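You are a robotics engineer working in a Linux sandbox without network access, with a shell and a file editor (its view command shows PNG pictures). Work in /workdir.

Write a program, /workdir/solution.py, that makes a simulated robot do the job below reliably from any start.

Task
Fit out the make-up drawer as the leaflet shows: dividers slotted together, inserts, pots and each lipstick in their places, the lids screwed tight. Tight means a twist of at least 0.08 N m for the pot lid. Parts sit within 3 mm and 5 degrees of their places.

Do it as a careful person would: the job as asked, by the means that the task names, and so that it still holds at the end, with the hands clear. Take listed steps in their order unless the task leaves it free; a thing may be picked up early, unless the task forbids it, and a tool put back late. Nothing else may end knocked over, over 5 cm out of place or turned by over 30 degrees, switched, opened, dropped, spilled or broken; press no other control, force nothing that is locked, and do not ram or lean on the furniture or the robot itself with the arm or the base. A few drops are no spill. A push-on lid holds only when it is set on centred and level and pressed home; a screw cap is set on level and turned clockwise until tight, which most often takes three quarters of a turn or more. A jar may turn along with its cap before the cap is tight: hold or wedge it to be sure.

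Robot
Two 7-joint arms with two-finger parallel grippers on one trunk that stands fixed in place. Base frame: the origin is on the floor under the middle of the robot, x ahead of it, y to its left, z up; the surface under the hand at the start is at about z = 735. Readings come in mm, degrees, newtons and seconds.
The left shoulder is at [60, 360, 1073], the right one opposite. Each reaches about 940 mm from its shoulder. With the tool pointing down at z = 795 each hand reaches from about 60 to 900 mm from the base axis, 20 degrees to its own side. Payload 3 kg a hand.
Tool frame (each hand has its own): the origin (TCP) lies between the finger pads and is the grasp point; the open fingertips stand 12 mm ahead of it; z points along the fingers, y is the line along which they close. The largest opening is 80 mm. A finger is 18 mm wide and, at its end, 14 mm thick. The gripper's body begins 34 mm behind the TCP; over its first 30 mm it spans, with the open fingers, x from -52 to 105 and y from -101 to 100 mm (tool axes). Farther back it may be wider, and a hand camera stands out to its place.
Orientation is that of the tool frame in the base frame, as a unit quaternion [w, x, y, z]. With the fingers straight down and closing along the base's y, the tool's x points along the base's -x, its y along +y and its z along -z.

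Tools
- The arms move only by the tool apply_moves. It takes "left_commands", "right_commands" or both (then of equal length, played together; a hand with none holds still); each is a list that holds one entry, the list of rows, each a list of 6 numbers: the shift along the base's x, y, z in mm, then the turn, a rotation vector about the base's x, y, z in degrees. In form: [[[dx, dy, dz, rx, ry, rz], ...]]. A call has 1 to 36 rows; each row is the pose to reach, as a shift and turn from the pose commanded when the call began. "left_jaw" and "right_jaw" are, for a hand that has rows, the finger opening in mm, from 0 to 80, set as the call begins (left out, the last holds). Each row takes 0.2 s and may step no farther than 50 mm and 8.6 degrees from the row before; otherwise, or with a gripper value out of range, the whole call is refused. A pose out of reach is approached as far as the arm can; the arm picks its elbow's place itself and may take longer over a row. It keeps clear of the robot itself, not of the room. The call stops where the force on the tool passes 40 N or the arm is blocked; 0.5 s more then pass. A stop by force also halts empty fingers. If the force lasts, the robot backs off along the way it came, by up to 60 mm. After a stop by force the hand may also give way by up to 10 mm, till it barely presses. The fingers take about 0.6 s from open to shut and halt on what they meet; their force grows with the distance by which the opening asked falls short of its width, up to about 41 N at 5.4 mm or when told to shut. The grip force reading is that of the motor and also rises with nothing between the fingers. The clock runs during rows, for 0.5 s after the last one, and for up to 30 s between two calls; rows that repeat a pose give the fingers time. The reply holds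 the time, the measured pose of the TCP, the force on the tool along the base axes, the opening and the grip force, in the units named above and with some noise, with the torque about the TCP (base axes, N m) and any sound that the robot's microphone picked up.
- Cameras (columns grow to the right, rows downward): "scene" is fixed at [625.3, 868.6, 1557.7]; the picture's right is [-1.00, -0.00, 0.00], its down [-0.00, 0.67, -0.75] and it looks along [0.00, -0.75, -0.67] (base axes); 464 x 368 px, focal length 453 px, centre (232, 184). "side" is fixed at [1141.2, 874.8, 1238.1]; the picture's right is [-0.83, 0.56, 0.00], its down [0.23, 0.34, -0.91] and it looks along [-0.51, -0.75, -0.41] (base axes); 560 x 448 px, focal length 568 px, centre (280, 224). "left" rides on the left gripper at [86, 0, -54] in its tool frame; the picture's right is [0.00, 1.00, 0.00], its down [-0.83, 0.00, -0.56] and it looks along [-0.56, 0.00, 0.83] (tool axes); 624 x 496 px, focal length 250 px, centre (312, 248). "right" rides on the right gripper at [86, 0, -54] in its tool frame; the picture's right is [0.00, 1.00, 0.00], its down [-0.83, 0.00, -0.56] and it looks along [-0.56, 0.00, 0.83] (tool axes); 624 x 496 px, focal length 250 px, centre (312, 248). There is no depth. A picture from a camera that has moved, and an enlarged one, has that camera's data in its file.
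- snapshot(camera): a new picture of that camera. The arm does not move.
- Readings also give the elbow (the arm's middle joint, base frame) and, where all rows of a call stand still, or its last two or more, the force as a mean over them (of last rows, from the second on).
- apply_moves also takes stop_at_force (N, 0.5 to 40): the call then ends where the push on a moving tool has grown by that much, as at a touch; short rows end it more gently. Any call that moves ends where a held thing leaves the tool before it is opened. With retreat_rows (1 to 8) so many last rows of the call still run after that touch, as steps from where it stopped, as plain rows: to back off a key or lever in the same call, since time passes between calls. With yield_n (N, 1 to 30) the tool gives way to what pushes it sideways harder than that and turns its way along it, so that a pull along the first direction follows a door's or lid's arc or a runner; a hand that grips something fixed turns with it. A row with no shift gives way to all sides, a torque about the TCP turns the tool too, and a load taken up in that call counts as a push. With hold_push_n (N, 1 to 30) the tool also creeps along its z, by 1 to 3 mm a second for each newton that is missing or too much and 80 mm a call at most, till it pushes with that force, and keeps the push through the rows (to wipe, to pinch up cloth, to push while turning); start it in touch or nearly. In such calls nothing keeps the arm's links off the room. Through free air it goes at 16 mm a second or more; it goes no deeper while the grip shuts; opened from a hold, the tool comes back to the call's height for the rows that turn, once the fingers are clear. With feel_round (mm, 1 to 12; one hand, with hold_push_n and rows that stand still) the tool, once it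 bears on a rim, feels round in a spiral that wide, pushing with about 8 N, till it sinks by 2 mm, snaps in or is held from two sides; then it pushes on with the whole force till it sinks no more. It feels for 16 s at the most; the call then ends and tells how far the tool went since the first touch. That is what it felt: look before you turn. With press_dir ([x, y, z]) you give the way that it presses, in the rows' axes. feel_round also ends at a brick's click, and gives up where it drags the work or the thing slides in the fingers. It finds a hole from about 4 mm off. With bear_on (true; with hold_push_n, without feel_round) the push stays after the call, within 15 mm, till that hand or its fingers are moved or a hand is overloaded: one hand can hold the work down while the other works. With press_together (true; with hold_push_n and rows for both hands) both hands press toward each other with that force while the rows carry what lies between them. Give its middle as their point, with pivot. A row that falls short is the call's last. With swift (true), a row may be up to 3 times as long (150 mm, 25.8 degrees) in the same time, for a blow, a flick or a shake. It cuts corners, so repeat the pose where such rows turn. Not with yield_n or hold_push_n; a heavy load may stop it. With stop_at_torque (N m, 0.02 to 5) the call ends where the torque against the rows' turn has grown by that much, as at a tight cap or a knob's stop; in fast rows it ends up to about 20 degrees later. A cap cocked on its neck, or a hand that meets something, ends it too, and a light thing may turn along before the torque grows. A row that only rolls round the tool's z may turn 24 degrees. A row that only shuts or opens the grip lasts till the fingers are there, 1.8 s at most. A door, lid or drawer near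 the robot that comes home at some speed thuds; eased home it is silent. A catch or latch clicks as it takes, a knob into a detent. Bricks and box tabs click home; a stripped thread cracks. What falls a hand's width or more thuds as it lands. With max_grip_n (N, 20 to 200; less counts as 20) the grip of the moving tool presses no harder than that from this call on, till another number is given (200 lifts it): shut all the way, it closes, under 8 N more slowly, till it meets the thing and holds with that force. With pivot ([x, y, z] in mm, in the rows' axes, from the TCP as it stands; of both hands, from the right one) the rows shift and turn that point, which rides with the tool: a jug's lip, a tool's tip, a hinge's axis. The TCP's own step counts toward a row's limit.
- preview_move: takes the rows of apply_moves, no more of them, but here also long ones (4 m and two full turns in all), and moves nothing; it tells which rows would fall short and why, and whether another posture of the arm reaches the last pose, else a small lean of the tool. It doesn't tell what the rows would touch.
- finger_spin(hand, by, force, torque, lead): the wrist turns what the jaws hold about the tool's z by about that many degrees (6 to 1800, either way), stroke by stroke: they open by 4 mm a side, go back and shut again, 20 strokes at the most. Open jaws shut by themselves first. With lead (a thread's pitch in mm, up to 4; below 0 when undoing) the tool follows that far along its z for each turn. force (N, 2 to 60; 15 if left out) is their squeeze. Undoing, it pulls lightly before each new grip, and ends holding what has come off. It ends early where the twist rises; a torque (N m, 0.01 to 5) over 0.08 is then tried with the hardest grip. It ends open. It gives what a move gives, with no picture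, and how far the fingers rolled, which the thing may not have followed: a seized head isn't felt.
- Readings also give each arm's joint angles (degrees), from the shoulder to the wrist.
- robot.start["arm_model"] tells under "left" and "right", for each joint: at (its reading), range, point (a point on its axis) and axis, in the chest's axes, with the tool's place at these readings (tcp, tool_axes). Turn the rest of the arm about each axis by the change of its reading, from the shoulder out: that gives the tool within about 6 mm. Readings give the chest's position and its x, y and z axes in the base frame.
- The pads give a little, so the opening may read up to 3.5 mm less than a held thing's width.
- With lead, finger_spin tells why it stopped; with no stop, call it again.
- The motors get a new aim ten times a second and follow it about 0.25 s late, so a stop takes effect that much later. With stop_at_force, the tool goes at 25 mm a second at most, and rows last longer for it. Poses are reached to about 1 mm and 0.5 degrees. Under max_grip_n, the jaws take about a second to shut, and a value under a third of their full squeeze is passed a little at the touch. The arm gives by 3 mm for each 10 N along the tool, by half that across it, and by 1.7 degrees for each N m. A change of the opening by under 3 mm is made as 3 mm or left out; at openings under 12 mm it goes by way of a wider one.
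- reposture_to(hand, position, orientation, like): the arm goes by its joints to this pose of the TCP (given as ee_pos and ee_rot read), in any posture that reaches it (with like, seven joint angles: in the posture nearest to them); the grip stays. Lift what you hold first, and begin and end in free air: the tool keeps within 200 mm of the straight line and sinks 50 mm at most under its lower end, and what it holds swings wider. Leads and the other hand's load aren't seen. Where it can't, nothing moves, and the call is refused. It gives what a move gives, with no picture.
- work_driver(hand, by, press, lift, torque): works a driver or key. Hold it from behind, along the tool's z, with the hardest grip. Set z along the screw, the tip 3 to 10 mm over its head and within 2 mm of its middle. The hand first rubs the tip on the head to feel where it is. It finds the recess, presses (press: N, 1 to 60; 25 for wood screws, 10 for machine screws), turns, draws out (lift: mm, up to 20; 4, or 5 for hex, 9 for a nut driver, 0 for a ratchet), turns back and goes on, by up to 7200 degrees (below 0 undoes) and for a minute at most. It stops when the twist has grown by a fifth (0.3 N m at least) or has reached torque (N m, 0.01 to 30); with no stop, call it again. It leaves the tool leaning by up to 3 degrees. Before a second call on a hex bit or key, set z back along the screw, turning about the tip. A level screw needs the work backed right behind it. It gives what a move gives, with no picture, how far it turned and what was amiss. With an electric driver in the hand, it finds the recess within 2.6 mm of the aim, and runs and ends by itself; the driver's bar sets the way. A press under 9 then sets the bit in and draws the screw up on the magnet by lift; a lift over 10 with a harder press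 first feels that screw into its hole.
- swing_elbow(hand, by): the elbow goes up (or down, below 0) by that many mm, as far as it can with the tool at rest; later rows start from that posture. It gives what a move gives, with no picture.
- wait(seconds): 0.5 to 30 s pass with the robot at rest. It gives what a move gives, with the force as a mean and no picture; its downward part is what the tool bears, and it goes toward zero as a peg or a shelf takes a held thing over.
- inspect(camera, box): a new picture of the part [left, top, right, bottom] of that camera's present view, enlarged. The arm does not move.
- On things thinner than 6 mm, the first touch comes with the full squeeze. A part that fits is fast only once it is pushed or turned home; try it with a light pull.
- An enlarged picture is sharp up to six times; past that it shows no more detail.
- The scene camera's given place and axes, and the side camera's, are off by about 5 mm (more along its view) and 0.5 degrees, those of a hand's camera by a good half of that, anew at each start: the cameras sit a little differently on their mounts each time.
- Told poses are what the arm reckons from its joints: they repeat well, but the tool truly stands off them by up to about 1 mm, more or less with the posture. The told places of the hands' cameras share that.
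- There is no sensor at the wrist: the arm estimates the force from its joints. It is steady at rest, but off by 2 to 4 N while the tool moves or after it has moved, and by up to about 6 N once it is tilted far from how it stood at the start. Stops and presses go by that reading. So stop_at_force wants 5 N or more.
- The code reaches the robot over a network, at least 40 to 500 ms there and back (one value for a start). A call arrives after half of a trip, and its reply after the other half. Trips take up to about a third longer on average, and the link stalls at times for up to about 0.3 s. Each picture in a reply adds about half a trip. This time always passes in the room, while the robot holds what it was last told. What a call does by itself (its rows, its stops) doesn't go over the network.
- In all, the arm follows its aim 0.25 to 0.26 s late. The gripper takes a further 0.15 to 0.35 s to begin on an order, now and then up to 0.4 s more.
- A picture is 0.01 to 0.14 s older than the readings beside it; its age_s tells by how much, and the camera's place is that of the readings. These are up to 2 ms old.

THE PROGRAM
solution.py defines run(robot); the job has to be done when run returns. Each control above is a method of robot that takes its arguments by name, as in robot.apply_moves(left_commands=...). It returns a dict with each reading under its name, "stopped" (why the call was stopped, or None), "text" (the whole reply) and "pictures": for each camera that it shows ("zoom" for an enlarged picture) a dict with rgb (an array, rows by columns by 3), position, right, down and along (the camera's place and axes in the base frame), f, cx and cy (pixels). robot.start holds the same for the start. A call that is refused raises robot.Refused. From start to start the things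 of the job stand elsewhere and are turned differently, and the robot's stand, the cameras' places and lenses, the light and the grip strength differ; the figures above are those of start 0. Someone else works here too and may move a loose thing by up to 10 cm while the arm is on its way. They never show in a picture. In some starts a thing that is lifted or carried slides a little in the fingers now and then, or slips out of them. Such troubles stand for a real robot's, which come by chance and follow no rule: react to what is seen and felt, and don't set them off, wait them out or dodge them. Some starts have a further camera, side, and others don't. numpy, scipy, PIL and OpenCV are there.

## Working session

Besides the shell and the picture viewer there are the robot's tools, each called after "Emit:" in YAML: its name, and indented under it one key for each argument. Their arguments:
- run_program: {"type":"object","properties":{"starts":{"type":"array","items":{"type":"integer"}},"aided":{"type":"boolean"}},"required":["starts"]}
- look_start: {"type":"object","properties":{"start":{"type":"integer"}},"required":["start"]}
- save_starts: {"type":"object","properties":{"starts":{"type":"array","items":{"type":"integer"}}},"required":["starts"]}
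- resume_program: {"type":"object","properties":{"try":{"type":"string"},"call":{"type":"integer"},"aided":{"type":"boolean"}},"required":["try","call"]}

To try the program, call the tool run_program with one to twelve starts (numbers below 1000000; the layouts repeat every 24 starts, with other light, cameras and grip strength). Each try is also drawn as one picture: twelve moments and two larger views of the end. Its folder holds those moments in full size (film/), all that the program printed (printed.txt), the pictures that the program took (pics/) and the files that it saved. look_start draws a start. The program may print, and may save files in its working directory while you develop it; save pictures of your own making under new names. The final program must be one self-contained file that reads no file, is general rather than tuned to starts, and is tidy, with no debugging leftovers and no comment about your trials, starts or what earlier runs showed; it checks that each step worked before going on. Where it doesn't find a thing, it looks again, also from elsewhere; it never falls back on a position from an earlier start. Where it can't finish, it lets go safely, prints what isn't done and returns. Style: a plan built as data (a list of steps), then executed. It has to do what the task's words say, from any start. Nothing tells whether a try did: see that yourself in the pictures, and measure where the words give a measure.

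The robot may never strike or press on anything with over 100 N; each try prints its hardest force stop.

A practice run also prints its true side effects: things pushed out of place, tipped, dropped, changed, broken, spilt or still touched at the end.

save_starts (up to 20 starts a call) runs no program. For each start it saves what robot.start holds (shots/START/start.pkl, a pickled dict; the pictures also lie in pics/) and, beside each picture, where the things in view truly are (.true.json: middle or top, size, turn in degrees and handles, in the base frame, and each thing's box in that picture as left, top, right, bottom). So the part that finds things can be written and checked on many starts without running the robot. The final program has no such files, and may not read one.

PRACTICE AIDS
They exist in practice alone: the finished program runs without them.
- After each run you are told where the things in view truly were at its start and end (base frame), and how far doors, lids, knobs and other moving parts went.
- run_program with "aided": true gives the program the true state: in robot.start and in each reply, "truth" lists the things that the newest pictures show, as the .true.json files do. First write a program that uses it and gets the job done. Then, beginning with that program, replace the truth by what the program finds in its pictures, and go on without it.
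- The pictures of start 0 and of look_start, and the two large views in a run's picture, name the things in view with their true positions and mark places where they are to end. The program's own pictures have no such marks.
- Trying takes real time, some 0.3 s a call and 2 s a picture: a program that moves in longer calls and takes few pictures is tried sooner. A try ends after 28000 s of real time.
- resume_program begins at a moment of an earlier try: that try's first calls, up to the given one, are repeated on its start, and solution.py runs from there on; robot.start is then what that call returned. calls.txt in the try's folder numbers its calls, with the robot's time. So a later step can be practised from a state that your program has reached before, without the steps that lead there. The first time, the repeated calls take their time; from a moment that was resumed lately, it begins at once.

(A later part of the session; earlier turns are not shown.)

```bash
cd /workdir; cat src/g_handle.py
```

```text
# ---------------------------------------------------------------- picking and placing

# A place for a thing: its host (None: the table), its pose in the host, the height there of the first edge that it has to
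# pass on the way down, how exactly it is lined up over that edge, how far aside it keeps until then, and the least drop.
Place = namedtuple('Place', 'host pose mouth room aside drop', defaults=((0, 0), 0))
# A grip: the tool's pose and the side that it comes from, both in the thing's frame, the width and depth held, and its pitch.
Grip = namedtuple('Grip', 'pose side width depth pitch cost')
# One way to carry a thing: the opening to take it with, the pose that it is to have in its host,
# the opening to leave it with, and how far above that pose the fingers must let go.
Way = namedtuple('Way', 'arm grip opening goal release drop', defaults=(None,) * 4)


def face_grips(shape, face, hold):
    """The grips from the side that the z of a face's frame points to."""
    found, body = [], hand_points(80)[hand_points(80)[:, 2] < -30]
    for heading, offset, depth, pitch in itertools.product(hold.headings, hold.offsets, hold.depths, range(-28, 29, 7)):
        height = hold.top - depth + depth / 2 * np.cos(np.radians(pitch)) + 9 * abs(np.sin(np.radians(pitch)))
        pose = face @ frame(0, 0, height, heading) @ tool_pose(-offset, 0, 0, 0, pitch) @ frame(z=depth / 2 - FINGERTIP)
        if shape.depth(np.eye(4), apply(pose, body)).max() < -5:
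            cost = abs(pitch) / 7 + abs(offset) / 40 + (hold.depths[0] - depth) / 3
            found.append(Grip(pose, face[:3, 2], hold.width, depth, pitch, cost))
    return found


@lru_cache
def top_grips(shape, hold):
    return face_grips(shape, np.eye(4), hold)


@lru_cache
def side_grips(shape, box, period):
    """The grips on a block from its other sides. The fingers close across it; a plate they also take aslant, by its edges."""
    found, plate = [], box[1] < 6
    aslant = [face @ twist([0, 0, 0, roll, 0, 0]) for face in FACES[2:4] for roll in (-32, -16, 16, 32)]
    for face in FACES[1:] + aslant * plate:
        size = abs(face[:3, :3]) @ box
        base = frame(z=box[2] / 2) @ inv(face) @ frame(z=-size[2] / 2)
        axes = [k for k in (0, 1) if size[k] < 62]
        for k in [k for k in axes if abs(face[k, 2]) < 0.5] or axes:
            end = size[1 - k] / 2 - 10
            hold = Hold(size[k], size[2], (14, 8), (90 - 90 * k, 270 - 90 * k), np.linspace(-end, end, 2 * int(end / 24 + 0.9) + 1))
            if plate and size[k] > 6:
                hold = hold._replace(depths=(size[2] + 4, size[2] - 0.5))
            elif not period:
                hold = hold._replace(offsets=(0,), **(dict(headings=ANY) if face is FACES[1] else dict(depths=(26,))))
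            found += face_grips(shape, base, hold)
    return found


def tool_at(pose, grip, back=0.0):
    """The tool's pose for a grip on a thing at a pose, so far back along its way in."""
    return pose @ frame(*back * grip.side) @ grip.pose


def frame_of(host):
    return np.eye(4) if host is None else host.pose


def pressing(point, heading, pitch):
    """The tool pose at which the lowest edge of the fingertips lies across a point."""
    return tool_pose(*point, heading, pitch) @ frame(-9 * np.sign(pitch), 0, -FINGERTIP)


class Handler(Surveyor):
    """Takes things up and sets them into their places."""

    # ---- choosing a way

    def hand_room(self, tool, opening, thing):
        return self.clearance(apply(tool, hand_points(opening)), thing)

    def opening_for(self, thing, start, grip):
        """The cost and the widest opening with which the fingers fit around a thing, or None."""
        tool = tool_at(start, grip, max(0, 7 - grip.depth))
        for cost, slack, margin in ((0, 7, 3), (0.7, 4.5, 1.5), (2, 2.5, 0.7), (3, 1.5, 0.3)):
            opening = max(grip.width + 2 * slack, 13)
            if self.hand_room(tool, opening, thing) > margin:
                return cost, opening
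        return None

    def release_for(self, thing, way, place):
        """The cost, the opening and the drop with which the fingers can let go of a thing, or None."""
        tool = frame_of(place.host) @ way.goal @ way.grip.pose
        guided = min(0.55 * (place.mouth - place.pose[2, 3]), 15)
        for drop, (cost, slack) in itertools.product(np.arange(place.drop, guided + 0.1, 2), ((0, 4), (0.3, 1.5))):
            opening = max(way.grip.width + 2 * slack, 13)
            if self.hand_room(raised(tool, drop), opening, thing) > 0.6:
                return cost + (drop - place.drop) / 6, opening, drop
        return None

    def takings(self, thing, start, grips):
        """The arms and grips that reach a thing at a pose from above, with their costs."""
        for arm, grip in itertools.product(self.arms, grips):
            slant = np.degrees(np.arccos(np.clip(start[2, :3] @ grip.side, -1, 1)))
            if slant < 48:
                setbacks = sum(abs(grip.pose[:3, 1] @ other.pose[:3, 1]) > 0.9 for other in thing.failed_grips)
                strain = arm.strain_below(start @ grip.pose) + (arm.pose[2, 3] > HIGH)
                yield grip.cost + slant / 10 + 2 * setbacks + strain, Way(arm, grip)

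    def ways(self, thing, start, place, takings=None):
        """The ways to carry a thing from a pose to a place, or just to take it, with their costs, the easiest first."""
        if takings is None:
            takings = self.takings(thing, start, top_grips(thing.shape, thing.kind.hold))
        options, order = [], itertools.count()

        def offer(cost, way):
            if cost < np.inf:
                heapq.heappush(options, (cost, next(order), way))

        for taking in takings:
            offer(*taking)
        while options:
            cost, _, way = heapq.heappop(options)
            if way.opening is None:
                if taking := self.opening_for(thing, start, way.grip):
                    offer(cost + taking[0], way._replace(opening=taking[1]))
            elif place is None or way.release:
                yield cost, way
            elif way.goal is None:
                roll = way.arm.posture(start @ way.grip.pose)[2]
                for turn in range(0, 360, thing.kind.period or 45):
                    goal = place.pose @ frame(yaw=turn)
                    leave = frame_of(place.host) @ goal @ way.grip.pose
                    offer(cost + way.arm.strain_below(leave) + abs(roll - way.arm.posture(leave)[2]) / 150, way._replace(goal=goal))
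            elif leaving := self.release_for(thing, way, place):
                offer(cost + leaving[0], way._replace(release=leaving[1], drop=leaving[2]))

    def effort(self, thing, start, place):
        return next(self.ways(thing, start, place), [np.inf])[0]

    def onward(self, thing, way, place):
        """The cost and the easiest way to a place with a given arm and grip; None if there is none."""
        return next(self.ways(thing, thing.pose, place, [(0, Way(*way[:3]))]), None)

    def choose(self, thing, place, takings=None):
        """The easiest way that the robot confirms it can follow, or None."""
        for cost, way in itertools.islice(self.ways(thing, thing.pose, place, takings), 20):
            self.park(self.other(way.arm))
            ends = [thing.pose] if place is None else [thing.pose, frame_of(place.host) @ way.goal]
            stops = [[at_height(tool, TABLE + 150), tool] for tool in (end @ way.grip.pose for end in ends)]
            if way.arm.reaches([pose for over, tool in stops for pose in (over, tool, over)]):
                log('way', thing.kind.name, way.arm.side, 'cost', float(cost), 'at', way.grip.pose[:3, 3], 'pitch', round(pitch_of(thing.pose @ way.grip.pose)), 'stretch', [round(way.arm.posture(s[1])[0]) for s in stops], way.opening, way.release, way.drop)
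                return way
        return None

    # ---- picking

    def watch(self, arm, thing):
        """Make sure that the things that stand around one are still where they were."""
        if gone := self.gone([t for t in self.loose() if t is not thing and apart(t.pose, thing.pose) < 160], [arm.look()]):
            self.lose(*gone)

    def relook(self, arm, thing):
        """Find a thing anew from close by."""
        if thing.carrier is self.rack:
            views = [arm.look()]
            self.sight_host(arm, self.rack, views)
            found = fit(thing.shape, thing.pose, views, [2, 0.3, 0, 0, 0, 0.2], [5, 0, 0, 0, 0, 0], others=self.bodies(thing))
        else:
            views = [arm.look(np.vstack([thing.corners + [x, y, 0] for x, y in square(12)]))]
            if tilt_of(thing.pose) < 1 and thing.kind not in DIVIDERS:
                found = settle(thing.kind, thing.pose, views, self.bodies(thing))
                found = found._replace(pose=nearest_twin(found.pose, thing.pose, thing.kind.period))
            else:
                thing.views = thing.views + views
                pose = polish(thing.kind, thing.pose, thing.views, self.bodies(thing)).pose
                found = refit(thing.shape, pose, views, self.bodies(thing))
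        log('relook', thing.kind.name, untwist(inv(thing.pose) @ found.pose), found.score, found.count)
        if found.count > 25:
            if found.score < 0.5:
                self.lose(thing)
            thing.pose = found.pose

    def close_on(self, thing, way):
        """Feel down to a grip and shut the fingers. A flat thing is taken with the fingertips on what it lies on."""
        arm, grip = way.arm, way.grip
        target = tool_at(thing.pose, grip, -2 * (grip.depth < 6))
        for _ in range(2):
            touched = arm.feel(target)
            short = norm(arm.pose[:3, 3] - tool_at(thing.pose, grip)[:3, 3])
            if short < (3 if touched or grip.depth < 6 else 1.2):
                break
        log('grip', thing.kind.name, untwist(inv(tool_at(thing.pose, grip)) @ arm.pose))
        if short > 3.5 or not max(grip.width - 5, 1.5) < arm.jaws(0) < grip.width + 2.5:
            thing.failed_grips, thing.views = thing.failed_grips + [grip], []
            arm.jaws(way.opening)
            arm.go(tool_at(thing.pose, grip, grip.depth + 15), 10)
            raise Trouble(f'the fingers did not get hold of the {thing.kind.name}')

    def grasp(self, thing, way):
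        arm, grip = way.arm, way.grip
        clear = max(grip.depth, thing.kind.hold.depths[0])
        self.travel(arm, raised(tool_at(thing.pose, grip, clear + 12), 48), way.opening)
        self.relook(arm, thing)
        self.watch(arm, thing)
        arm.go(tool_at(thing.pose, grip, clear + 12))
        self.relook(arm, thing)
        if self.hand_room(tool_at(thing.pose, grip, max(0, 7 - grip.depth)), way.opening, thing) < -0.5:
            raise Trouble(f'the fingers have no room around the {thing.kind.name}')
        self.close_on(thing, way)

    def take_over(self, thing, way):
        """Note that a thing is in a hand now, squared and centred by the fingers."""
        thing.hand_to(way.arm)
        off = untwist(thing.local @ way.grip.pose)
        thing.way, thing.gripped = way, twist(off * [thing.kind is not POT, 0, 1, 0, 1, 0]) @ inv(way.grip.pose)

    def pick(self, thing, way):
        self.grasp(thing, way)
        stood, thing.origin = tilt_of(thing.pose) < 1, (way.arm, way.arm.pose)
        self.take_over(thing, way)
        way.arm.go(raised(way.arm.pose, 25), 8)
        if not stood:
            self.sight_load(way.arm, thing, [way.arm.look(), way.arm.look(thing.corners)], 0)

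    # ---- placing

    def sight_load(self, arm, thing, views, doubt=0.055):
        """Measure where the held thing sits in the hand: as it was gripped, unless a slide fits clearly better."""
        start, others = arm.pose @ thing.gripped, self.bodies(thing) + self.other(arm).body
        pivot = arm.pose @ inv(tool_pose(0, 0, 0, 0, thing.way.grip.pitch))
        sigma = [1, 0.7, 0.3, 0.2, 0.2, 0.5] if thing.kind in DIVIDERS else [1, 0.7, 0.7, 0.5, 1, 2]
        firm = fit(thing.shape, start, views, sigma, [2, thing.kind not in DIVIDERS, 0, 0, 0, 0], pivot, others)
        slides = [fit(thing.shape, pivot @ frame(z=-down) @ inv(pivot) @ start, views, np.add(sigma, [0, 0, 2, 0, 2, 0]),
                      [0, 1, 3, 0, 8, 0], pivot, others) for down in (-2, 2, 7, 12)]
        best = max([firm] + slides, key=lambda f: contrast(thing.shape, f.pose, views, others) * (1 + doubt * (f is firm)))
        log('load', 'SLID' * (best is not firm), *[x for f in (firm, best)[:1 + (best is not firm)] for x in (untwist(inv(pivot) @ f.pose @ inv(start) @ pivot), f.score, contrast(thing.shape, f.pose, views, others))], best.count, arm.width)
        if best.score < 0.25:
            raise Trouble(f'the {thing.kind.name} is not to be seen in the hand')
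        thing.pose = best.pose
        if best is not firm:
            thing.gripped = thing.local

    def sight(self, arm, thing, host):
        views = [arm.look(None if host in (self.drawer, self.rack, None) else host.corners), arm.look(thing.corners)]
        self.sight_load(arm, thing, views)
        if host is not None:
            self.sight_host(arm, host, views)

    def line_up(self, arm, thing, place, way):
        """Bring the held thing exactly over the mouth of its place, judged by the worst corner of its foot."""
        foot = thing.shape.corners[thing.shape.corners[:, 2] < 1]
        for _ in range(6):
            self.sight(arm, thing, place.host)
            goal = frame_of(place.host) @ at_height(way.goal, place.mouth + 2.5)
            miss = abs(apply(inv(goal) @ thing.pose, foot) - foot)
            log('miss', miss.max(0))
            if miss[:, :2].max() < place.room and miss[:, 2].max() < 1.5:
                return
            arm.feel(goal @ inv(thing.local), step=2)

    def lower(self, arm, thing, place, way):
        """Lower the lined-up thing into its place. Tells whether it went all the way in."""
        bottom = (frame_of(place.host) @ way.goal)[2, 3] + way.drop
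        if thing.kind in DIVIDERS:
            # An end that misses its groove tips the divider in the fingers with hardly any force.
            arm.feel(raised(arm.pose, max(-13, bottom - thing.pose[2, 3])), step=1.5)
            self.sight_load(arm, thing, [arm.look()])
            if tilt_of(thing.pose) > 2.5:
                return False
        arm.feel(raised(arm.pose, bottom - thing.pose[2, 3] - 3 * (way.drop == 0)), step=1.5)
        log('down', thing.pose[2, 3] - bottom, untwist(inv(frame_of(place.host) @ way.goal) @ thing.pose), arm.force)
        # A divider that is well down in its grooves finds the rest of the way by itself, or is pressed home.
        return thing.pose[2, 3] < max(bottom + 2.5, TABLE + (place.mouth - 25) * (thing.kind in DIVIDERS))

    def put(self, thing, place, way):
        arm = way.arm
        gate = frame(*place.aside) @ at_height(way.goal, place.mouth + 2.5)
        above = frame_of(place.host) @ gate
        self.travel(arm, at_height(above, max(TABLE + 72, above[2, 3] + 20)) @ inv(thing.local))
        if place.host and place.host.carrier:
            self.sight_host(arm, place.host.carrier, [arm.look()])
        self.sight(arm, thing, place.host)
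        arm.go(at_height(frame_of(place.host) @ gate, thing.pose[2, 3]) @ inv(thing.local))
        if arm.feel(frame_of(place.host) @ gate @ inv(thing.local)):
            raise Trouble(f'the {thing.kind.name} met something on its way down')
        for _ in range(4):
            self.line_up(arm, thing, place, way)
            start = arm.pose
            if self.lower(arm, thing, place, way):
                break
            log('RETRY')
            arm.go(raised(start, 3), 4)
            self.sight_load(arm, thing, [arm.look(), arm.look(thing.corners)], 0)
        else:
            raise Trouble(f'the {thing.kind.name} did not go in')
        thing.hand_to(place.host)
        thing.local, thing.failed_grips = way.goal, []
        arm.jaws(way.release)
        arm.go(raised(arm.pose, thing.kind.hold.depths[0] + 35), 8)

    # ---- pressing with the fingertips

    def reach_down(self, point, opening, *without):
        """The arm and the tool pose with which the fingertips most easily press on a point."""
        options = []
        for arm, pitch, turn in itertools.product(self.arms, (0, 7, 14, 21, -7, -14), range(0, 360, 15)):
            tool = pressing(point, heading_of(arm.pose) + turn, pitch)
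            options.append((arm.strain_below(tool) + abs(pitch) / 7 + abs(wrap(turn)) / 90 + 2 * (arm.pose[2, 3] > HIGH), arm, tool))
        for cost, arm, tool in sorted(options, key=lambda option: option[0]):
            if cost < np.inf and self.clearance(apply(raised(tool, 2), hand_points(opening)), *without) > 1:
                return arm, tool
        raise Trouble('the fingertips cannot get there')

    def touch(self, arm, tool, force=6, above=4):
        """Feel down to a pose at which the fingertips should meet something. Gives how much higher they met it."""
        arm.go(raised(tool, above), 8)
        if not arm.feel(raised(tool, -8 - force / 3), force, 1.5):
            raise Trouble('the fingertips met nothing')
        return arm.pose[2, 3] - tool[2, 3]

    def rub(self, arm, centre, target, turn, push):
        """Press the touching fingertips on a thing, draw its centre to a target, turn it about that, and lift off."""
        touch, down = inv(frame(*centre)) @ arm.pose, dict(hold_push_n=push, press_dir=[0, 0, -1])
        arm.play([arm.pose] * 6, **down)
        shares = np.r_[np.linspace(0, 1, int(norm(target - centre) / 4) + 2)[1:], np.ones(int(abs(turn) / 8.3) + 2)]
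        turns = np.r_[np.linspace(0, turn, len(shares) - 1), turn]
        rows = [frame(*centre + share * (target - centre), 0, angle) @ touch for share, angle in zip(shares, turns)]
        for part in np.array_split(rows, len(rows) // 37 + 1):
            arm.play([at_height(row, arm.pose[2, 3]) for row in part], **down)
        log('rub', arm.side, round(pitch_of(arm.pose)), turn, push, 'off', arm.pose[:2, 3] - rows[-1][:2, 3], arm.force)
        arm.play([raised(arm.pose, dz) for dz in (4, 12, 22, 32, 32)])
```

```bash
cd /workdir; cat src/g_pass.py src/h_job.py src/i_plan.py
```

```text
# ---------------------------------------------------------------- turning things over, from hand to hand

STAND_OFF = 190


def hands_apart(first, second):
    """Whether two hands can hold a thing with these grips, and come and go, without touching."""
    for grip, other in ((first, second), (second, first)):
        solid, points = hand_shape(round(other.width + 12), True), hand_points(round(grip.width + 12))
        for back, other_back in ((0, 0), (20, 0), (50, 0), (0, 20), (0, 50)):
            if solid.depth(tool_at(np.eye(4), other, other_back), apply(tool_at(np.eye(4), grip, back), points)).max() > -4:
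                return False
    return True


class Passer(Handler):
    """Brings a thing that lies the wrong way up into a grip from above by passing it from hand to hand."""

    def meetings(self, thing, ways):
        """Poses of a thing over the table in which two hands can hold it, each from its own side, the easiest first."""
        left, right = (apply(way.grip.pose, [0, 0, -250]) for way in sorted(ways, key=lambda way: -way.arm.sign))
        square_up = twist([0, 0, 0, *Rotation.align_vectors([[0, 1, 0]], [left - right])[0].as_rotvec(degrees=True)])
        rolled = [twist([0, 0, 0, 0, roll, 0]) @ square_up @ frame(*-thing.shape.middle) for roll in range(0, 360, 15)]
        dips = [np.array([(pose @ way.grip.pose)[2, 1:3] for way in ways]) for pose in rolled]
        rolled = [(pose, dip[:, 1].sum()) for pose, dip in zip(rolled, dips) if abs(dip[:, 0]).max() < 0.8 and dip[:, 1].max() < 0.15]
        options = []
        for x, y in lattice(range(320, 701, 60), range(-480, 481, 60)):
            inside, beside = -gap(square(1, x, y), self.table), gap(square(1, x, y), self.drawer.outline)
            for (pose, dip), turn in itertools.product(rolled * int(inside > 0), range(-45, 46, 15)):
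                pose = frame(x, y, TABLE + 130, turn) @ pose
                strain = sum(way.arm.strain(tool_at(pose, way.grip, back), 30) for way in ways for back in (0, STAND_OFF))
                cost = strain + 2 * dip + abs(turn - bearing((x, y))) / 50 + max(0, 3 - inside / 40) + np.clip(1.5 - beside / 40, 0, 1.5)
                options += [(cost, pose)] * int(cost < np.inf)
        for _, pose in sorted(options, key=lambda option: option[0])[:200]:
            hands = [apply(tool_at(pose, way.grip, back), hand_points(80)) for way in ways for back in (0, 60, 120, STAND_OFF)]
            points = np.vstack(hands + [apply(pose, thing.shape.points)])
            if apply(inv(self.leaflet.pose), points)[:, 1].max() < 40:
                for lift in range(-70, 80, 15):
                    if self.clearance(points + [0, 0, lift], thing) > 22:
                        yield raised(pose, lift)
                        break

    def chain(self, thing, place):
        """The easiest row of grips, in one hand after the other, that ends with a way to a place; None if there is none."""
        tops, sides = top_grips(thing.shape, thing.kind.hold), side_grips(thing.shape, thing.kind.box, thing.kind.period)
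        nexts = {arm: [(6 + grip.cost, Way(arm, grip, grip.width + 12)) for grip in sides if grip.pitch == 0] for arm in self.arms}
        for arm, grip in itertools.product(self.arms, tops):
            way = Way(arm, grip, max(grip.width + 12, 13))
            cost, onward = self.onward(thing, way, place) or (9, None)
            if onward or thing.kind not in DIVIDERS:
                nexts[arm].append((grip.cost + cost, way._replace(goal=place.pose)))
        firsts = itertools.islice(self.ways(thing, thing.pose, None, self.takings(thing, thing.pose, sides + tops)), 40)
        order = itertools.count()
        options, unreachable = [(cost, next(order), [way]) for cost, way in firsts], set()
        for _ in range(4000):
            if not options:
                break
            cost, _, ways = heapq.heappop(options)
            if id(ways[0]) in unreachable or len(ways) > 1 and not hands_apart(ways[-2].grip, ways[-1].grip):
                continue
            if ways[-1].goal is None:
                for more, way in nexts[self.other(ways[-1].arm)]:
                    if len(ways) < 2 or way.goal is not None:
                        heapq.heappush(options, (cost + more, next(order), ways + [way]))
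            elif not self.choose(thing, None, [(0, ways[0])]):
                unreachable.add(id(ways[0]))
            elif all(next(self.meetings(thing, pair), None) is not None for pair in zip(ways, ways[1:])):
                log('chain', cost, [(w.arm.side, w.grip.side.round(), w.grip.pose[:3, 3].round(), w.grip.pitch) for w in ways])
                return ways
        return None

    def hand_over(self, thing, way):
        """Pass a held thing to the other hand, which takes it in a given way."""
        giver, taker = thing.way, way.arm
        self.park(taker)
        for pose in itertools.islice(self.meetings(thing, [giver, way]), 12):
            offer, start = pose @ inv(thing.local), tool_at(pose, way.grip, STAND_OFF)
            if giver.arm.reaches([raised(offer, 60), offer, tool_at(pose, giver.grip, STAND_OFF)]):
                if taker.reaches([start, pose @ way.grip.pose]):
                    break
        else:
            raise Trouble(f'the hands cannot meet to pass on the {thing.kind.name}')
        log('meeting', apply(pose, thing.shape.middle), offer[:3, 2], start[:3, 2])
        self.route(giver.arm, offer)
        self.sight_load(giver.arm, thing, [giver.arm.look(), giver.arm.look(thing.corners)], 0)
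        self.route(taker, tool_at(thing.pose, way.grip, STAND_OFF), way.opening)
        try:
            for back in (60, 15):
                taker.go(tool_at(thing.pose, way.grip, way.grip.depth + back), 25)
                pivot = frame(*apply(thing.pose, thing.shape.middle)) @ frame(*-taker.pose[:3, 3]) @ taker.pose
                found = fit(thing.shape, thing.pose, [taker.look(thing.corners)], [2, 2, 1, 1, 1, 1], [4, 4, 0, 0, 0, 0], pivot,
                            self.bodies(thing) + giver.arm.body)
                log('offered', untwist(inv(pivot) @ found.pose @ inv(thing.pose) @ pivot), found.score, found.count)
                if found.score < 0.4:
                    raise Trouble(f'the {thing.kind.name} is not to be seen in the {giver.arm.side} hand')
                thing.pose = found.pose
            self.close_on(thing, way)
        except Trouble:
            taker.go(tool_at(thing.pose, way.grip, STAND_OFF), 25, way.opening)
            self.park(taker)
            raise
        retreat = frame(*thing.pose[:3, :3] @ giver.grip.side * STAND_OFF) @ giver.arm.pose
        self.take_over(thing, way)
        giver.arm.jaws(giver.grip.width + 12)
        with suppress(FellShort):
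            giver.arm.go(retreat, 20)
        self.park(giver.arm)
        self.sight_load(taker, thing, [taker.look(), taker.look(thing.corners)], 0)


# ---------------------------------------------------------------- the job

GENTLE_PUSH, LIGHT_PUSH, FIRM_PUSH, PRESS_OPENING = 6, 10, 24, 20


class Job(Passer):
    """Carries out the steps of the plan. parts holds the things that are in their places, by name."""

    def __init__(self, robot):
        super().__init__(robot)
        self.parts, self.seats, self.done = {}, {}, set()

    def survey_table(self, step):
        self.take_stock()
        self.parts[step.part] = self.drawer

    def place_of(self, step):
        return step.place._replace(host=self.parts[step.place.host])

    def undo(self, part, why):
        """Count a part as not in its place after all, so that its steps come up again."""
        del self.parts[part]
        self.done = {(action, name) for action, name in self.done if name != part}
        raise Trouble(why)

    # ---- bringing things within reach

    def rack_room(self, pose):
        """How near the rack and its dividers would come to other things at a pose."""
        riders = self.riders(self.rack)
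        points = np.vstack([apply(pose @ t.local, t.shape.points) for t in riders] + [apply(pose, self.rack.shape.points)])
        return self.clearance(np.c_[points[:, :2], np.full(len(points), TABLE + 10)], self.rack, *riders)

    def rack_path(self, kind, place):
        """The small slide and turn of the rack that best brings its dividers of a kind within reach, or None."""
        start, options = self.rack.pose, []
        for shift, turn in [(0, 0), *itertools.product(range(-40, 41, 8), range(-24, 25, 8))]:
            path = [start @ frame(0, share * shift, 0, share * turn) for share in np.linspace(0.1, 1, 10)]
            near_home = apart(path[-1], self.rack_home) < 42 and abs(yaw_of(inv(self.rack_home) @ path[-1])) < 25
            if not options or near_home and min(map(self.rack_room, path[1::2])) > 3:
                self.rack.pose = path[-1]
                cost = max(self.effort(t, t.pose, place) for t in self.riders(self.rack) if t.kind is kind)
                options.append((cost + abs(shift) / 40 + abs(turn) / 24 + 1, path) if options else (cost, None))
                self.rack.pose = start
        return min(options, key=lambda option: option[0])[1]

    def shift_rack(self, path):
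        """Move the rack along a path, holding it by a divider."""
        start, riders = self.rack.pose, self.riders(self.rack)
        log('shift rack', untwist(inv(start) @ path[-1]))
        handle = min(riders, key=lambda t: self.effort(t, t.pose, None))
        takings = []
        for cost, way in self.takings(handle, handle.pose, top_grips(handle.shape, handle.kind.hold)):
            end = path[-1] @ handle.local @ way.grip.pose
            if self.clearance(apply(end, hand_points(13)), self.rack, *riders) > 3:
                takings.append((cost + way.arm.strain_below(end), way))
        way = self.choose(handle, None, takings)
        if way is None:
            raise Trouble('the rack is out of reach')
        self.grasp(handle, way)
        arm, grip = way.arm, inv(start) @ way.arm.pose
        arm.play([pose @ grip for pose in path + path[-1:]], stop_at_force=15)
        self.rack.pose = levelled(arm.pose @ inv(grip), TABLE)
        arm.jaws(way.opening)
        arm.go(raised(arm.pose, 90), 15)
        self.sight_host(arm, self.rack, [arm.look()])

    def rests(self, thing):
        """Places to set a thing aside: free slots for a divider, else spots among the other things with room for the fingers."""
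        if thing.kind in DIVIDERS:
            return [Place(self.rack, frame(0, y, RACK_FLOOR), RACK_RIBS, 0.5) for y in self.free_slots(thing)]
        points = ground(self.drawer.pose[:3, 3], 500, 20, TABLE).reshape(-1, 3)
        outlines = [t.outline for t in self.things if t is not thing and t.carrier is None]
        return [Place(None, frame(x, y, TABLE, yaw), TABLE, 3) for x, y, _ in points if gap(square(1, x, y), self.table) < -30
                and min(gap(disc(50) + [x, y], outline) for outline in outlines) > 0 for yaw in (0, 45)]

    def relay(self, thing, place):
        """Set a thing down where another grip, or the other arm, can take it on to its place."""
        rests = self.rests(thing)
        costs = [self.effort(thing, thing.pose, rest) + self.effort(thing, frame_of(rest.host) @ rest.pose, place) for rest in rests]
        for k in np.argsort(costs)[:5]:
            if costs[k] < np.inf and (way := self.choose(thing, rests[k])):
                log('relay to', rests[k].pose[:2, 3], costs[k], len(rests))
                self.pick(thing, way)
                self.put(thing, rests[k], way)
                return
        raise Trouble(f'the {thing.kind.name} is out of reach')

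    # ---- putting things in

    def supply(self, kind, place):
        """The thing of a kind, not yet used, to take for a place: one that is in the way, else the easiest to carry."""
        self.seek_missing()
        for _ in range(2):
            spare = [t for t in self.things if t.kind is kind and t not in self.parts.values()]
            if spare:
                return min(spare, key=lambda t: len(spare) > 1 and (
                    not self.lies_in(t, place), len(t.failed_grips) // 2, not self.in_the_way(t), self.effort(t, t.pose, place)))
            if not self.seek_everywhere(kind):
                raise Trouble(f'no {kind.name} is to be found')

    def in_the_way(self, thing):
        """Whether a loose thing lies in the drawer or on the rack."""
        return thing.carrier is None and any(gap(thing.outline, t.outline) < 0 for t in (self.drawer, self.rack, *self.riders(self.rack)))

    def lies_in(self, thing, place):
        """Whether a thing has got into a place, if not all the way."""
        goal = frame_of(place.host) @ place.pose
        off = untwist(inv(nearest_twin(goal, thing.pose, thing.kind.period)) @ thing.pose)
        return norm(off[:2]) < 4 and norm(off[3:]) < 8 and off[2] < max(3, 0.6 * (place.mouth - place.pose[2, 3]))

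    def carry(self, thing, place):
        if thing.carrier is self.rack and self.effort(thing, thing.pose, place) > 9:
            if path := self.rack_path(thing.kind, place):
                self.shift_rack(path)
        way = self.choose(thing, place)
        if way is None:
            if tilt_of(thing.pose) < 20:
                self.relay(thing, place)
            elif way := self.turn_over(thing, place):
                return self.put(thing, place, way)
            way = self.choose(thing, place)
        if way is None:
            raise Trouble(f'the {thing.kind.name} is out of reach')
        self.pick(thing, way)
        self.put(thing, place, way)

    def turn_over(self, thing, place):
        """Get a thing that has fallen over into a grip from above. Gives the way on to its place, or sets it down upright."""
        ways = self.chain(thing, place)
        if ways is None:
            raise Trouble(f'the fingers cannot get at the {thing.kind.name}')
        self.pick(thing, ways[0])
        for way in ways[1:]:
            self.hand_over(thing, way)
        if onward := self.onward(thing, thing.way, place):
            return onward[1]
        return self.set_aside(thing)

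    def press_home(self, divider, seat):
        """Push a divider down into its grooves and notches, and feel that it is down."""
        arm, tool = self.reach_down(apply(seat, [0, 0, DIVIDER_HEIGHT]), 0, divider)
        self.travel(arm, raised(tool, 26), 0)
        for push in (12, 25):
            high = self.touch(arm, tool, push, 20)
            log('pressed', high)
            if high < 1.5:
                break
        arm.go(raised(tool, 55), 15)
        if high >= 1.5:
            self.lose(divider)

    def confirm(self, thing, place):
        """See that a thing sits in its place."""
        seat = nearest_twin(place.host.pose @ place.pose, thing.pose, thing.kind.period)
        arm = min(self.arms, key=lambda arm: norm(arm.pose[:3, 3] - seat[:3, 3]))
        thing.hand_to(place.host)
        thing.pose = seat
        if norm(arm.pose[:3, 3] - seat[:3, 3]) > 120:
            self.glance(self.nearest_arm(seat[:3, 3]), seat[:3, 3], TABLE + 130)
        views = [arm.look(), arm.look(thing.corners)]
        self.sight_host(arm, self.drawer, views)
        spans = [0, 0, 0, 0, 0, 0] if thing.kind in DIVIDERS else [3, 3, 0, 0, 0, 4]
        found = fit(thing.shape, thing.pose, views, [2, 2, 0.7, 0.3, 0.3, 3], spans, others=self.bodies(thing))
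        log('check', thing.kind.name, untwist(inv(thing.pose) @ found.pose), found.score, found.count)
        if found.score < 0.55:
            self.lose(thing)

    def fit_in(self, step):
        place = self.place_of(step)
        thing = self.supply(step.kind, place)
        if not self.lies_in(thing, place):
            self.carry(thing, place)
        if thing.kind in DIVIDERS:
            self.press_home(thing, self.drawer.pose @ place.pose)
        self.confirm(thing, place)
        self.parts[step.part], self.seats[step.part] = thing, place.pose

    # ---- screwing lids tight

    def stroke_for(self, lid):
        """The length, the arm, the first heading and the pitch of a long clockwise stroke on top of a lid."""
        top, best = np.r_[lid.pose[:2, 3], TABLE + FLOOR + LID_SEATED + LID_HEIGHT], (0, None)
        skin = hand_points(PRESS_OPENING)
        for pitch, arm in itertools.product((0, 7, -7, 14, -14, 17, 20), sorted(self.arms, key=lambda arm: arm.pose[2, 3] > HIGH)):
            headings = bearing(top - arm.shoulder) + np.sort(arm.sign * np.arange(*arm.roll_range, 8))[::-1]
            tools = [pressing(top, heading, pitch) for heading in headings]
            free = [arm.strain_below(tool) < np.inf and self.clearance(apply(tool, skin), lid, lid.carrier) > -0.5 for tool in tools]
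            for ok, run in itertools.groupby(zip(headings, free), key=lambda pair: pair[1]):
                run = [heading for heading, _ in run]
                if ok and run[0] - run[-1] - 8 > best[0]:
                    best = (min(run[0] - run[-1] - 8, 280), arm, run[0] - 4, pitch)
            if best[0] >= 70:
                break
        if best[0] < 24:
            raise Trouble('the lid is out of reach')
        return best

    def over_lid(self, step, whole=False):
        """Hover over a lid and see where its pot stands. Gives the arm, the tool's pose on the lid and the room to turn."""
        lid = self.parts[step.part]
        pot = lid.carrier
        length, arm, heading, pitch = self.stroke_for(lid)
        heading -= 0 if whole else min(length / 2 - 12, 40)
        self.travel(arm, raised(pressing(apply(lid.pose, [0, 0, LID_HEIGHT]), heading, pitch), 28), PRESS_OPENING)
        self.sight_host(arm, self.drawer, [arm.look()])
        views = [arm.look(np.vstack([pot.corners, lid.corners]))]
        found = fit(pot.shape.plus(lid.shape, lid.local), levelled(pot.pose, TABLE + FLOOR), views, [2, 2, 0.3, 0, 0, 3],
                    [5, 5, 0, 0, 0, 7], others=self.bodies(lid, pot))
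        log('pot', untwist(inv(self.drawer.pose @ step.place.pose) @ nearest_twin(found.pose, self.drawer.pose, 90)), found.score, found.count)
        if found.score < 0.35:
            raise Trouble('the lid is not to be seen on its pot')
        pot.pose = found.pose
        return arm, pressing(apply(lid.pose, [0, 0, LID_HEIGHT]), heading, pitch), length

    def turn_lid(self, step, arm, turn, push):
        self.rub(arm, self.parts[step.part].pose[:2, 3], (self.drawer.pose @ step.place.pose)[:2, 3], turn, push)

    def screw_down(self, step):
        """Turn a lid clockwise under a light push until it sinks no further."""
        lid, heights, total, push = self.parts[step.part], [], 0, LIGHT_PUSH
        while push < FIRM_PUSH and total < 2500:
            arm, tool, length = self.over_lid(step, whole=True)
            height = lid.local[2, 3] + self.touch(arm, tool)
            log('height', total, height)
            earlier = [before for turned, before in heights if turned <= total - 250]
            heights.append((total, height))
            lid.local = frame(z=max(height - length * THREAD / 360, LID_SEATED))
            if earlier and earlier[-1] - height < 0.55:
                if height < LID_SEATED + 1.5:
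                    arm.go(raised(arm.pose, 30), 10)
                    return
                push, heights = push + 6, heights[-1:]
            self.turn_lid(step, arm, -length, push)
            total += length
        self.undo(step.part, 'the lid does not take the thread')

    def tighten(self, step):
        """Wind a seated lid up in short strokes under a firm push, with which the fingertips slip only when it is tight."""
        for _ in range(4):
            arm, tool, _ = self.over_lid(step)
            self.touch(arm, tool)
            self.turn_lid(step, arm, -22, FIRM_PUSH)

    def centre(self, step):
        """Draw a closed pot back to the middle of its cell, with a push too gentle to loosen the lid."""
        pot = self.parts[step.part].carrier
        for _ in range(6):
            arm, tool, _ = self.over_lid(step)
            goal = nearest_twin(self.drawer.pose @ step.place.pose, pot.pose, 90)
            turn = yaw_of(inv(pot.pose) @ goal)
            if apart(goal, pot.pose) < 1.5 and abs(turn) < 2.5:
                return
            self.touch(arm, tool)
            self.turn_lid(step, arm, turn, GENTLE_PUSH)
        raise Trouble('the pot does not stay in the middle of its cell')

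    def look_over(self, step):
        """See once more that all the parts sit in their places, and bring up the steps again for those that do not."""
        middle = self.drawer.pose[:3, 3]
        arm = self.nearest_arm(middle)
        views = [view for turn in (-70, 0, 70) for view in self.glance(arm, middle, TABLE + 150, turn, self.drawer.corners)]
        self.sight_host(arm, self.drawer, views)
        for part, thing in list(self.parts.items())[1:]:
            found = refit(thing.shape, thing.pose, views, self.bodies(thing), 3)
            seat = nearest_twin(thing.carrier.pose @ self.seats[part], found.pose, thing.kind.period)
            log('FINAL', part, untwist(inv(seat) @ found.pose)[[0, 1, 5]], round(float(found.score), 2), found.count, untwist(inv(found.pose) @ fit(thing.shape, found.pose, views, [2, 2, 2, 1, 1, 2], others=self.bodies(thing)).pose)[2:5])
            if found.score > 0.5 and self.riders(thing):
                thing.pose = found.pose
            if found.count > 60 and found.score < 0.3 and not self.riders(thing):
                self.forget(thing)
                self.undo(part, f'the {part} is not in its place')
            if thing.kind is POT and found.score > 0.5 and (apart(seat, found.pose) > 2.3 or abs(yaw_of(inv(seat) @ found.pose)) > 4):
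                self.done -= {(Job.centre, name) for name, lid in self.parts.items() if lid.carrier is thing}

    # ---- the frame around the steps

    def set_aside(self, thing):
        """Put a held thing down at the nearest resting place."""
        rests = sorted(self.rests(thing), key=lambda rest: apart(frame_of(rest.host) @ rest.pose, thing.pose))
        for rest in rests[:40]:
            if onward := self.onward(thing, thing.way, rest):
                self.put(thing, rest, onward[1])
                return

    def clear_hands(self):
        """Set down whatever a hand still holds, and raise the hands."""
        for arm in self.arms:
            thing = self.load(arm)
            if thing and arm.jaws(0) > 1.5:
                with suppress(Trouble, self.robot.Refused):
                    self.set_aside(thing)
            if thing and thing.carrier is arm:
                with suppress(Trouble, self.robot.Refused):
                    if arm.width > 1.5 and thing.origin[0] is arm:
                        self.travel(arm, raised(thing.origin[1], 25))
                    if arm.width > 1.5:
                        arm.feel(raised(arm.pose, TABLE - 3 - thing.corners[:, 2].min()))
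                arm.jaws(max(thing.way.grip.width + 6, 13))
                log('LET GO', thing.kind.name, thing.pose[:3, 3] - [0, 0, TABLE])
                self.forget(thing)
            if arm.pose[2, 3] < TABLE + 140:
                arm.play(arm.line(arm.pose, at_height(arm.pose, TABLE + 150), 12))

    def attempt(self, step):
        """Try a step once, and leave the hands free if it goes wrong."""
        try:
            step.action(self, step)
            self.done.add((step.action, step.part))
        except (Trouble, self.robot.Refused) as trouble:
            print(f'{step.part}: {trouble}')
            log('TROUBLE', step.part, trouble)
            self.clear_hands()


# ---------------------------------------------------------------- the plan, in the leaflet's order

# needs: the parts that have to be in their places before the step.
Step = namedtuple('Step', 'action part needs kind place', defaults=((), None, None))
ATTEMPTS = 10


def groove(x, y, yaw, drop):
    return Place('drawer', frame(x, y, FLOOR, yaw), RIM, 0.6, drop=drop)


def cell(x, y, room):
    return Place('drawer', frame(x, y, FLOOR), GRID, room, (-2.5 * np.sign(x) * (abs(x) > 90), -2.5 * np.sign(y)))


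def hole(x, y):
    return Place('lipstick stand', frame(x, y, 12 if y > 0 else 6), 40 if y > 0 else 33, 0.4)


LONGS = {'back long divider': 32, 'front long divider': -32}
SHORTS = {'left short divider': -64, 'middle short divider': 0, 'right short divider': 64}
INSERTS = ((CADDY, -32, -64), (PAD, 32, 0), (STAND, -32, 64))
LIPSTICKS = ((RED, -13.5, -13.5), (ORANGE, 13.5, -13.5), (BLACK, -13.5, 13.5), (BLUE, 13.5, 13.5))
CORNERS = {'back left': (-96, 64), 'back right': (96, 64), 'front left': (-96, -64), 'front right': (96, -64)}
PLAN = [
    Step(Job.survey_table, 'drawer'),
    *[Step(Job.fit_in, part, ['drawer'], LONG, groove(0, y, 0, 0)) for part, y in LONGS.items()],
    # A short divider is let go just before the notches interlock, so that it can find its own way into them.
    *[Step(Job.fit_in, part, LONGS, SHORT, groove(x, 0, 90, 15)) for part, x in SHORTS.items()],
    *[Step(Job.fit_in, kind.name, SHORTS, kind, cell(x, y, 0.6)) for kind, x, y in INSERTS],
    *[Step(Job.fit_in, kind.name, [STAND.name], kind, hole(x, y)) for kind, x, y in LIPSTICKS],
    *[Step(Job.fit_in, f'{corner} pot', SHORTS, POT, cell(*xy, 0.8)) for corner, xy in CORNERS.items()],
    *[step for corner, xy in CORNERS.items() for step in (
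        Step(Job.fit_in, f'{corner} lid', [f'{corner} pot'], LID, Place(f'{corner} pot', frame(z=LID_RESTING), POT_HEIGHT, 0.4)),
        *[Step(action, f'{corner} lid', [f'{corner} lid'], LID, cell(*xy, 0)) for action in (Job.screw_down, Job.tighten, Job.centre)])],
    Step(Job.look_over, 'drawer', ['drawer']),
]


def run(robot):
    job, attempts = Job(robot), [0] * len(PLAN)
    while True:
        left = [k for k, step in enumerate(PLAN) if (step.action, step.part) not in job.done]
        ready = [k for k in left if attempts[k] < ATTEMPTS and all(part in job.parts for part in PLAN[k].needs)]
        if not ready:
            break
        attempts[ready[0]] += 1
        job.attempt(PLAN[ready[0]])
    for arm in job.arms:
        with suppress(Trouble, robot.Refused):
            job.park(arm)
    print('Not done: ' + ', '.join(dict.fromkeys(PLAN[k].part for k in left)) if left else 'The drawer is fitted out.')
```

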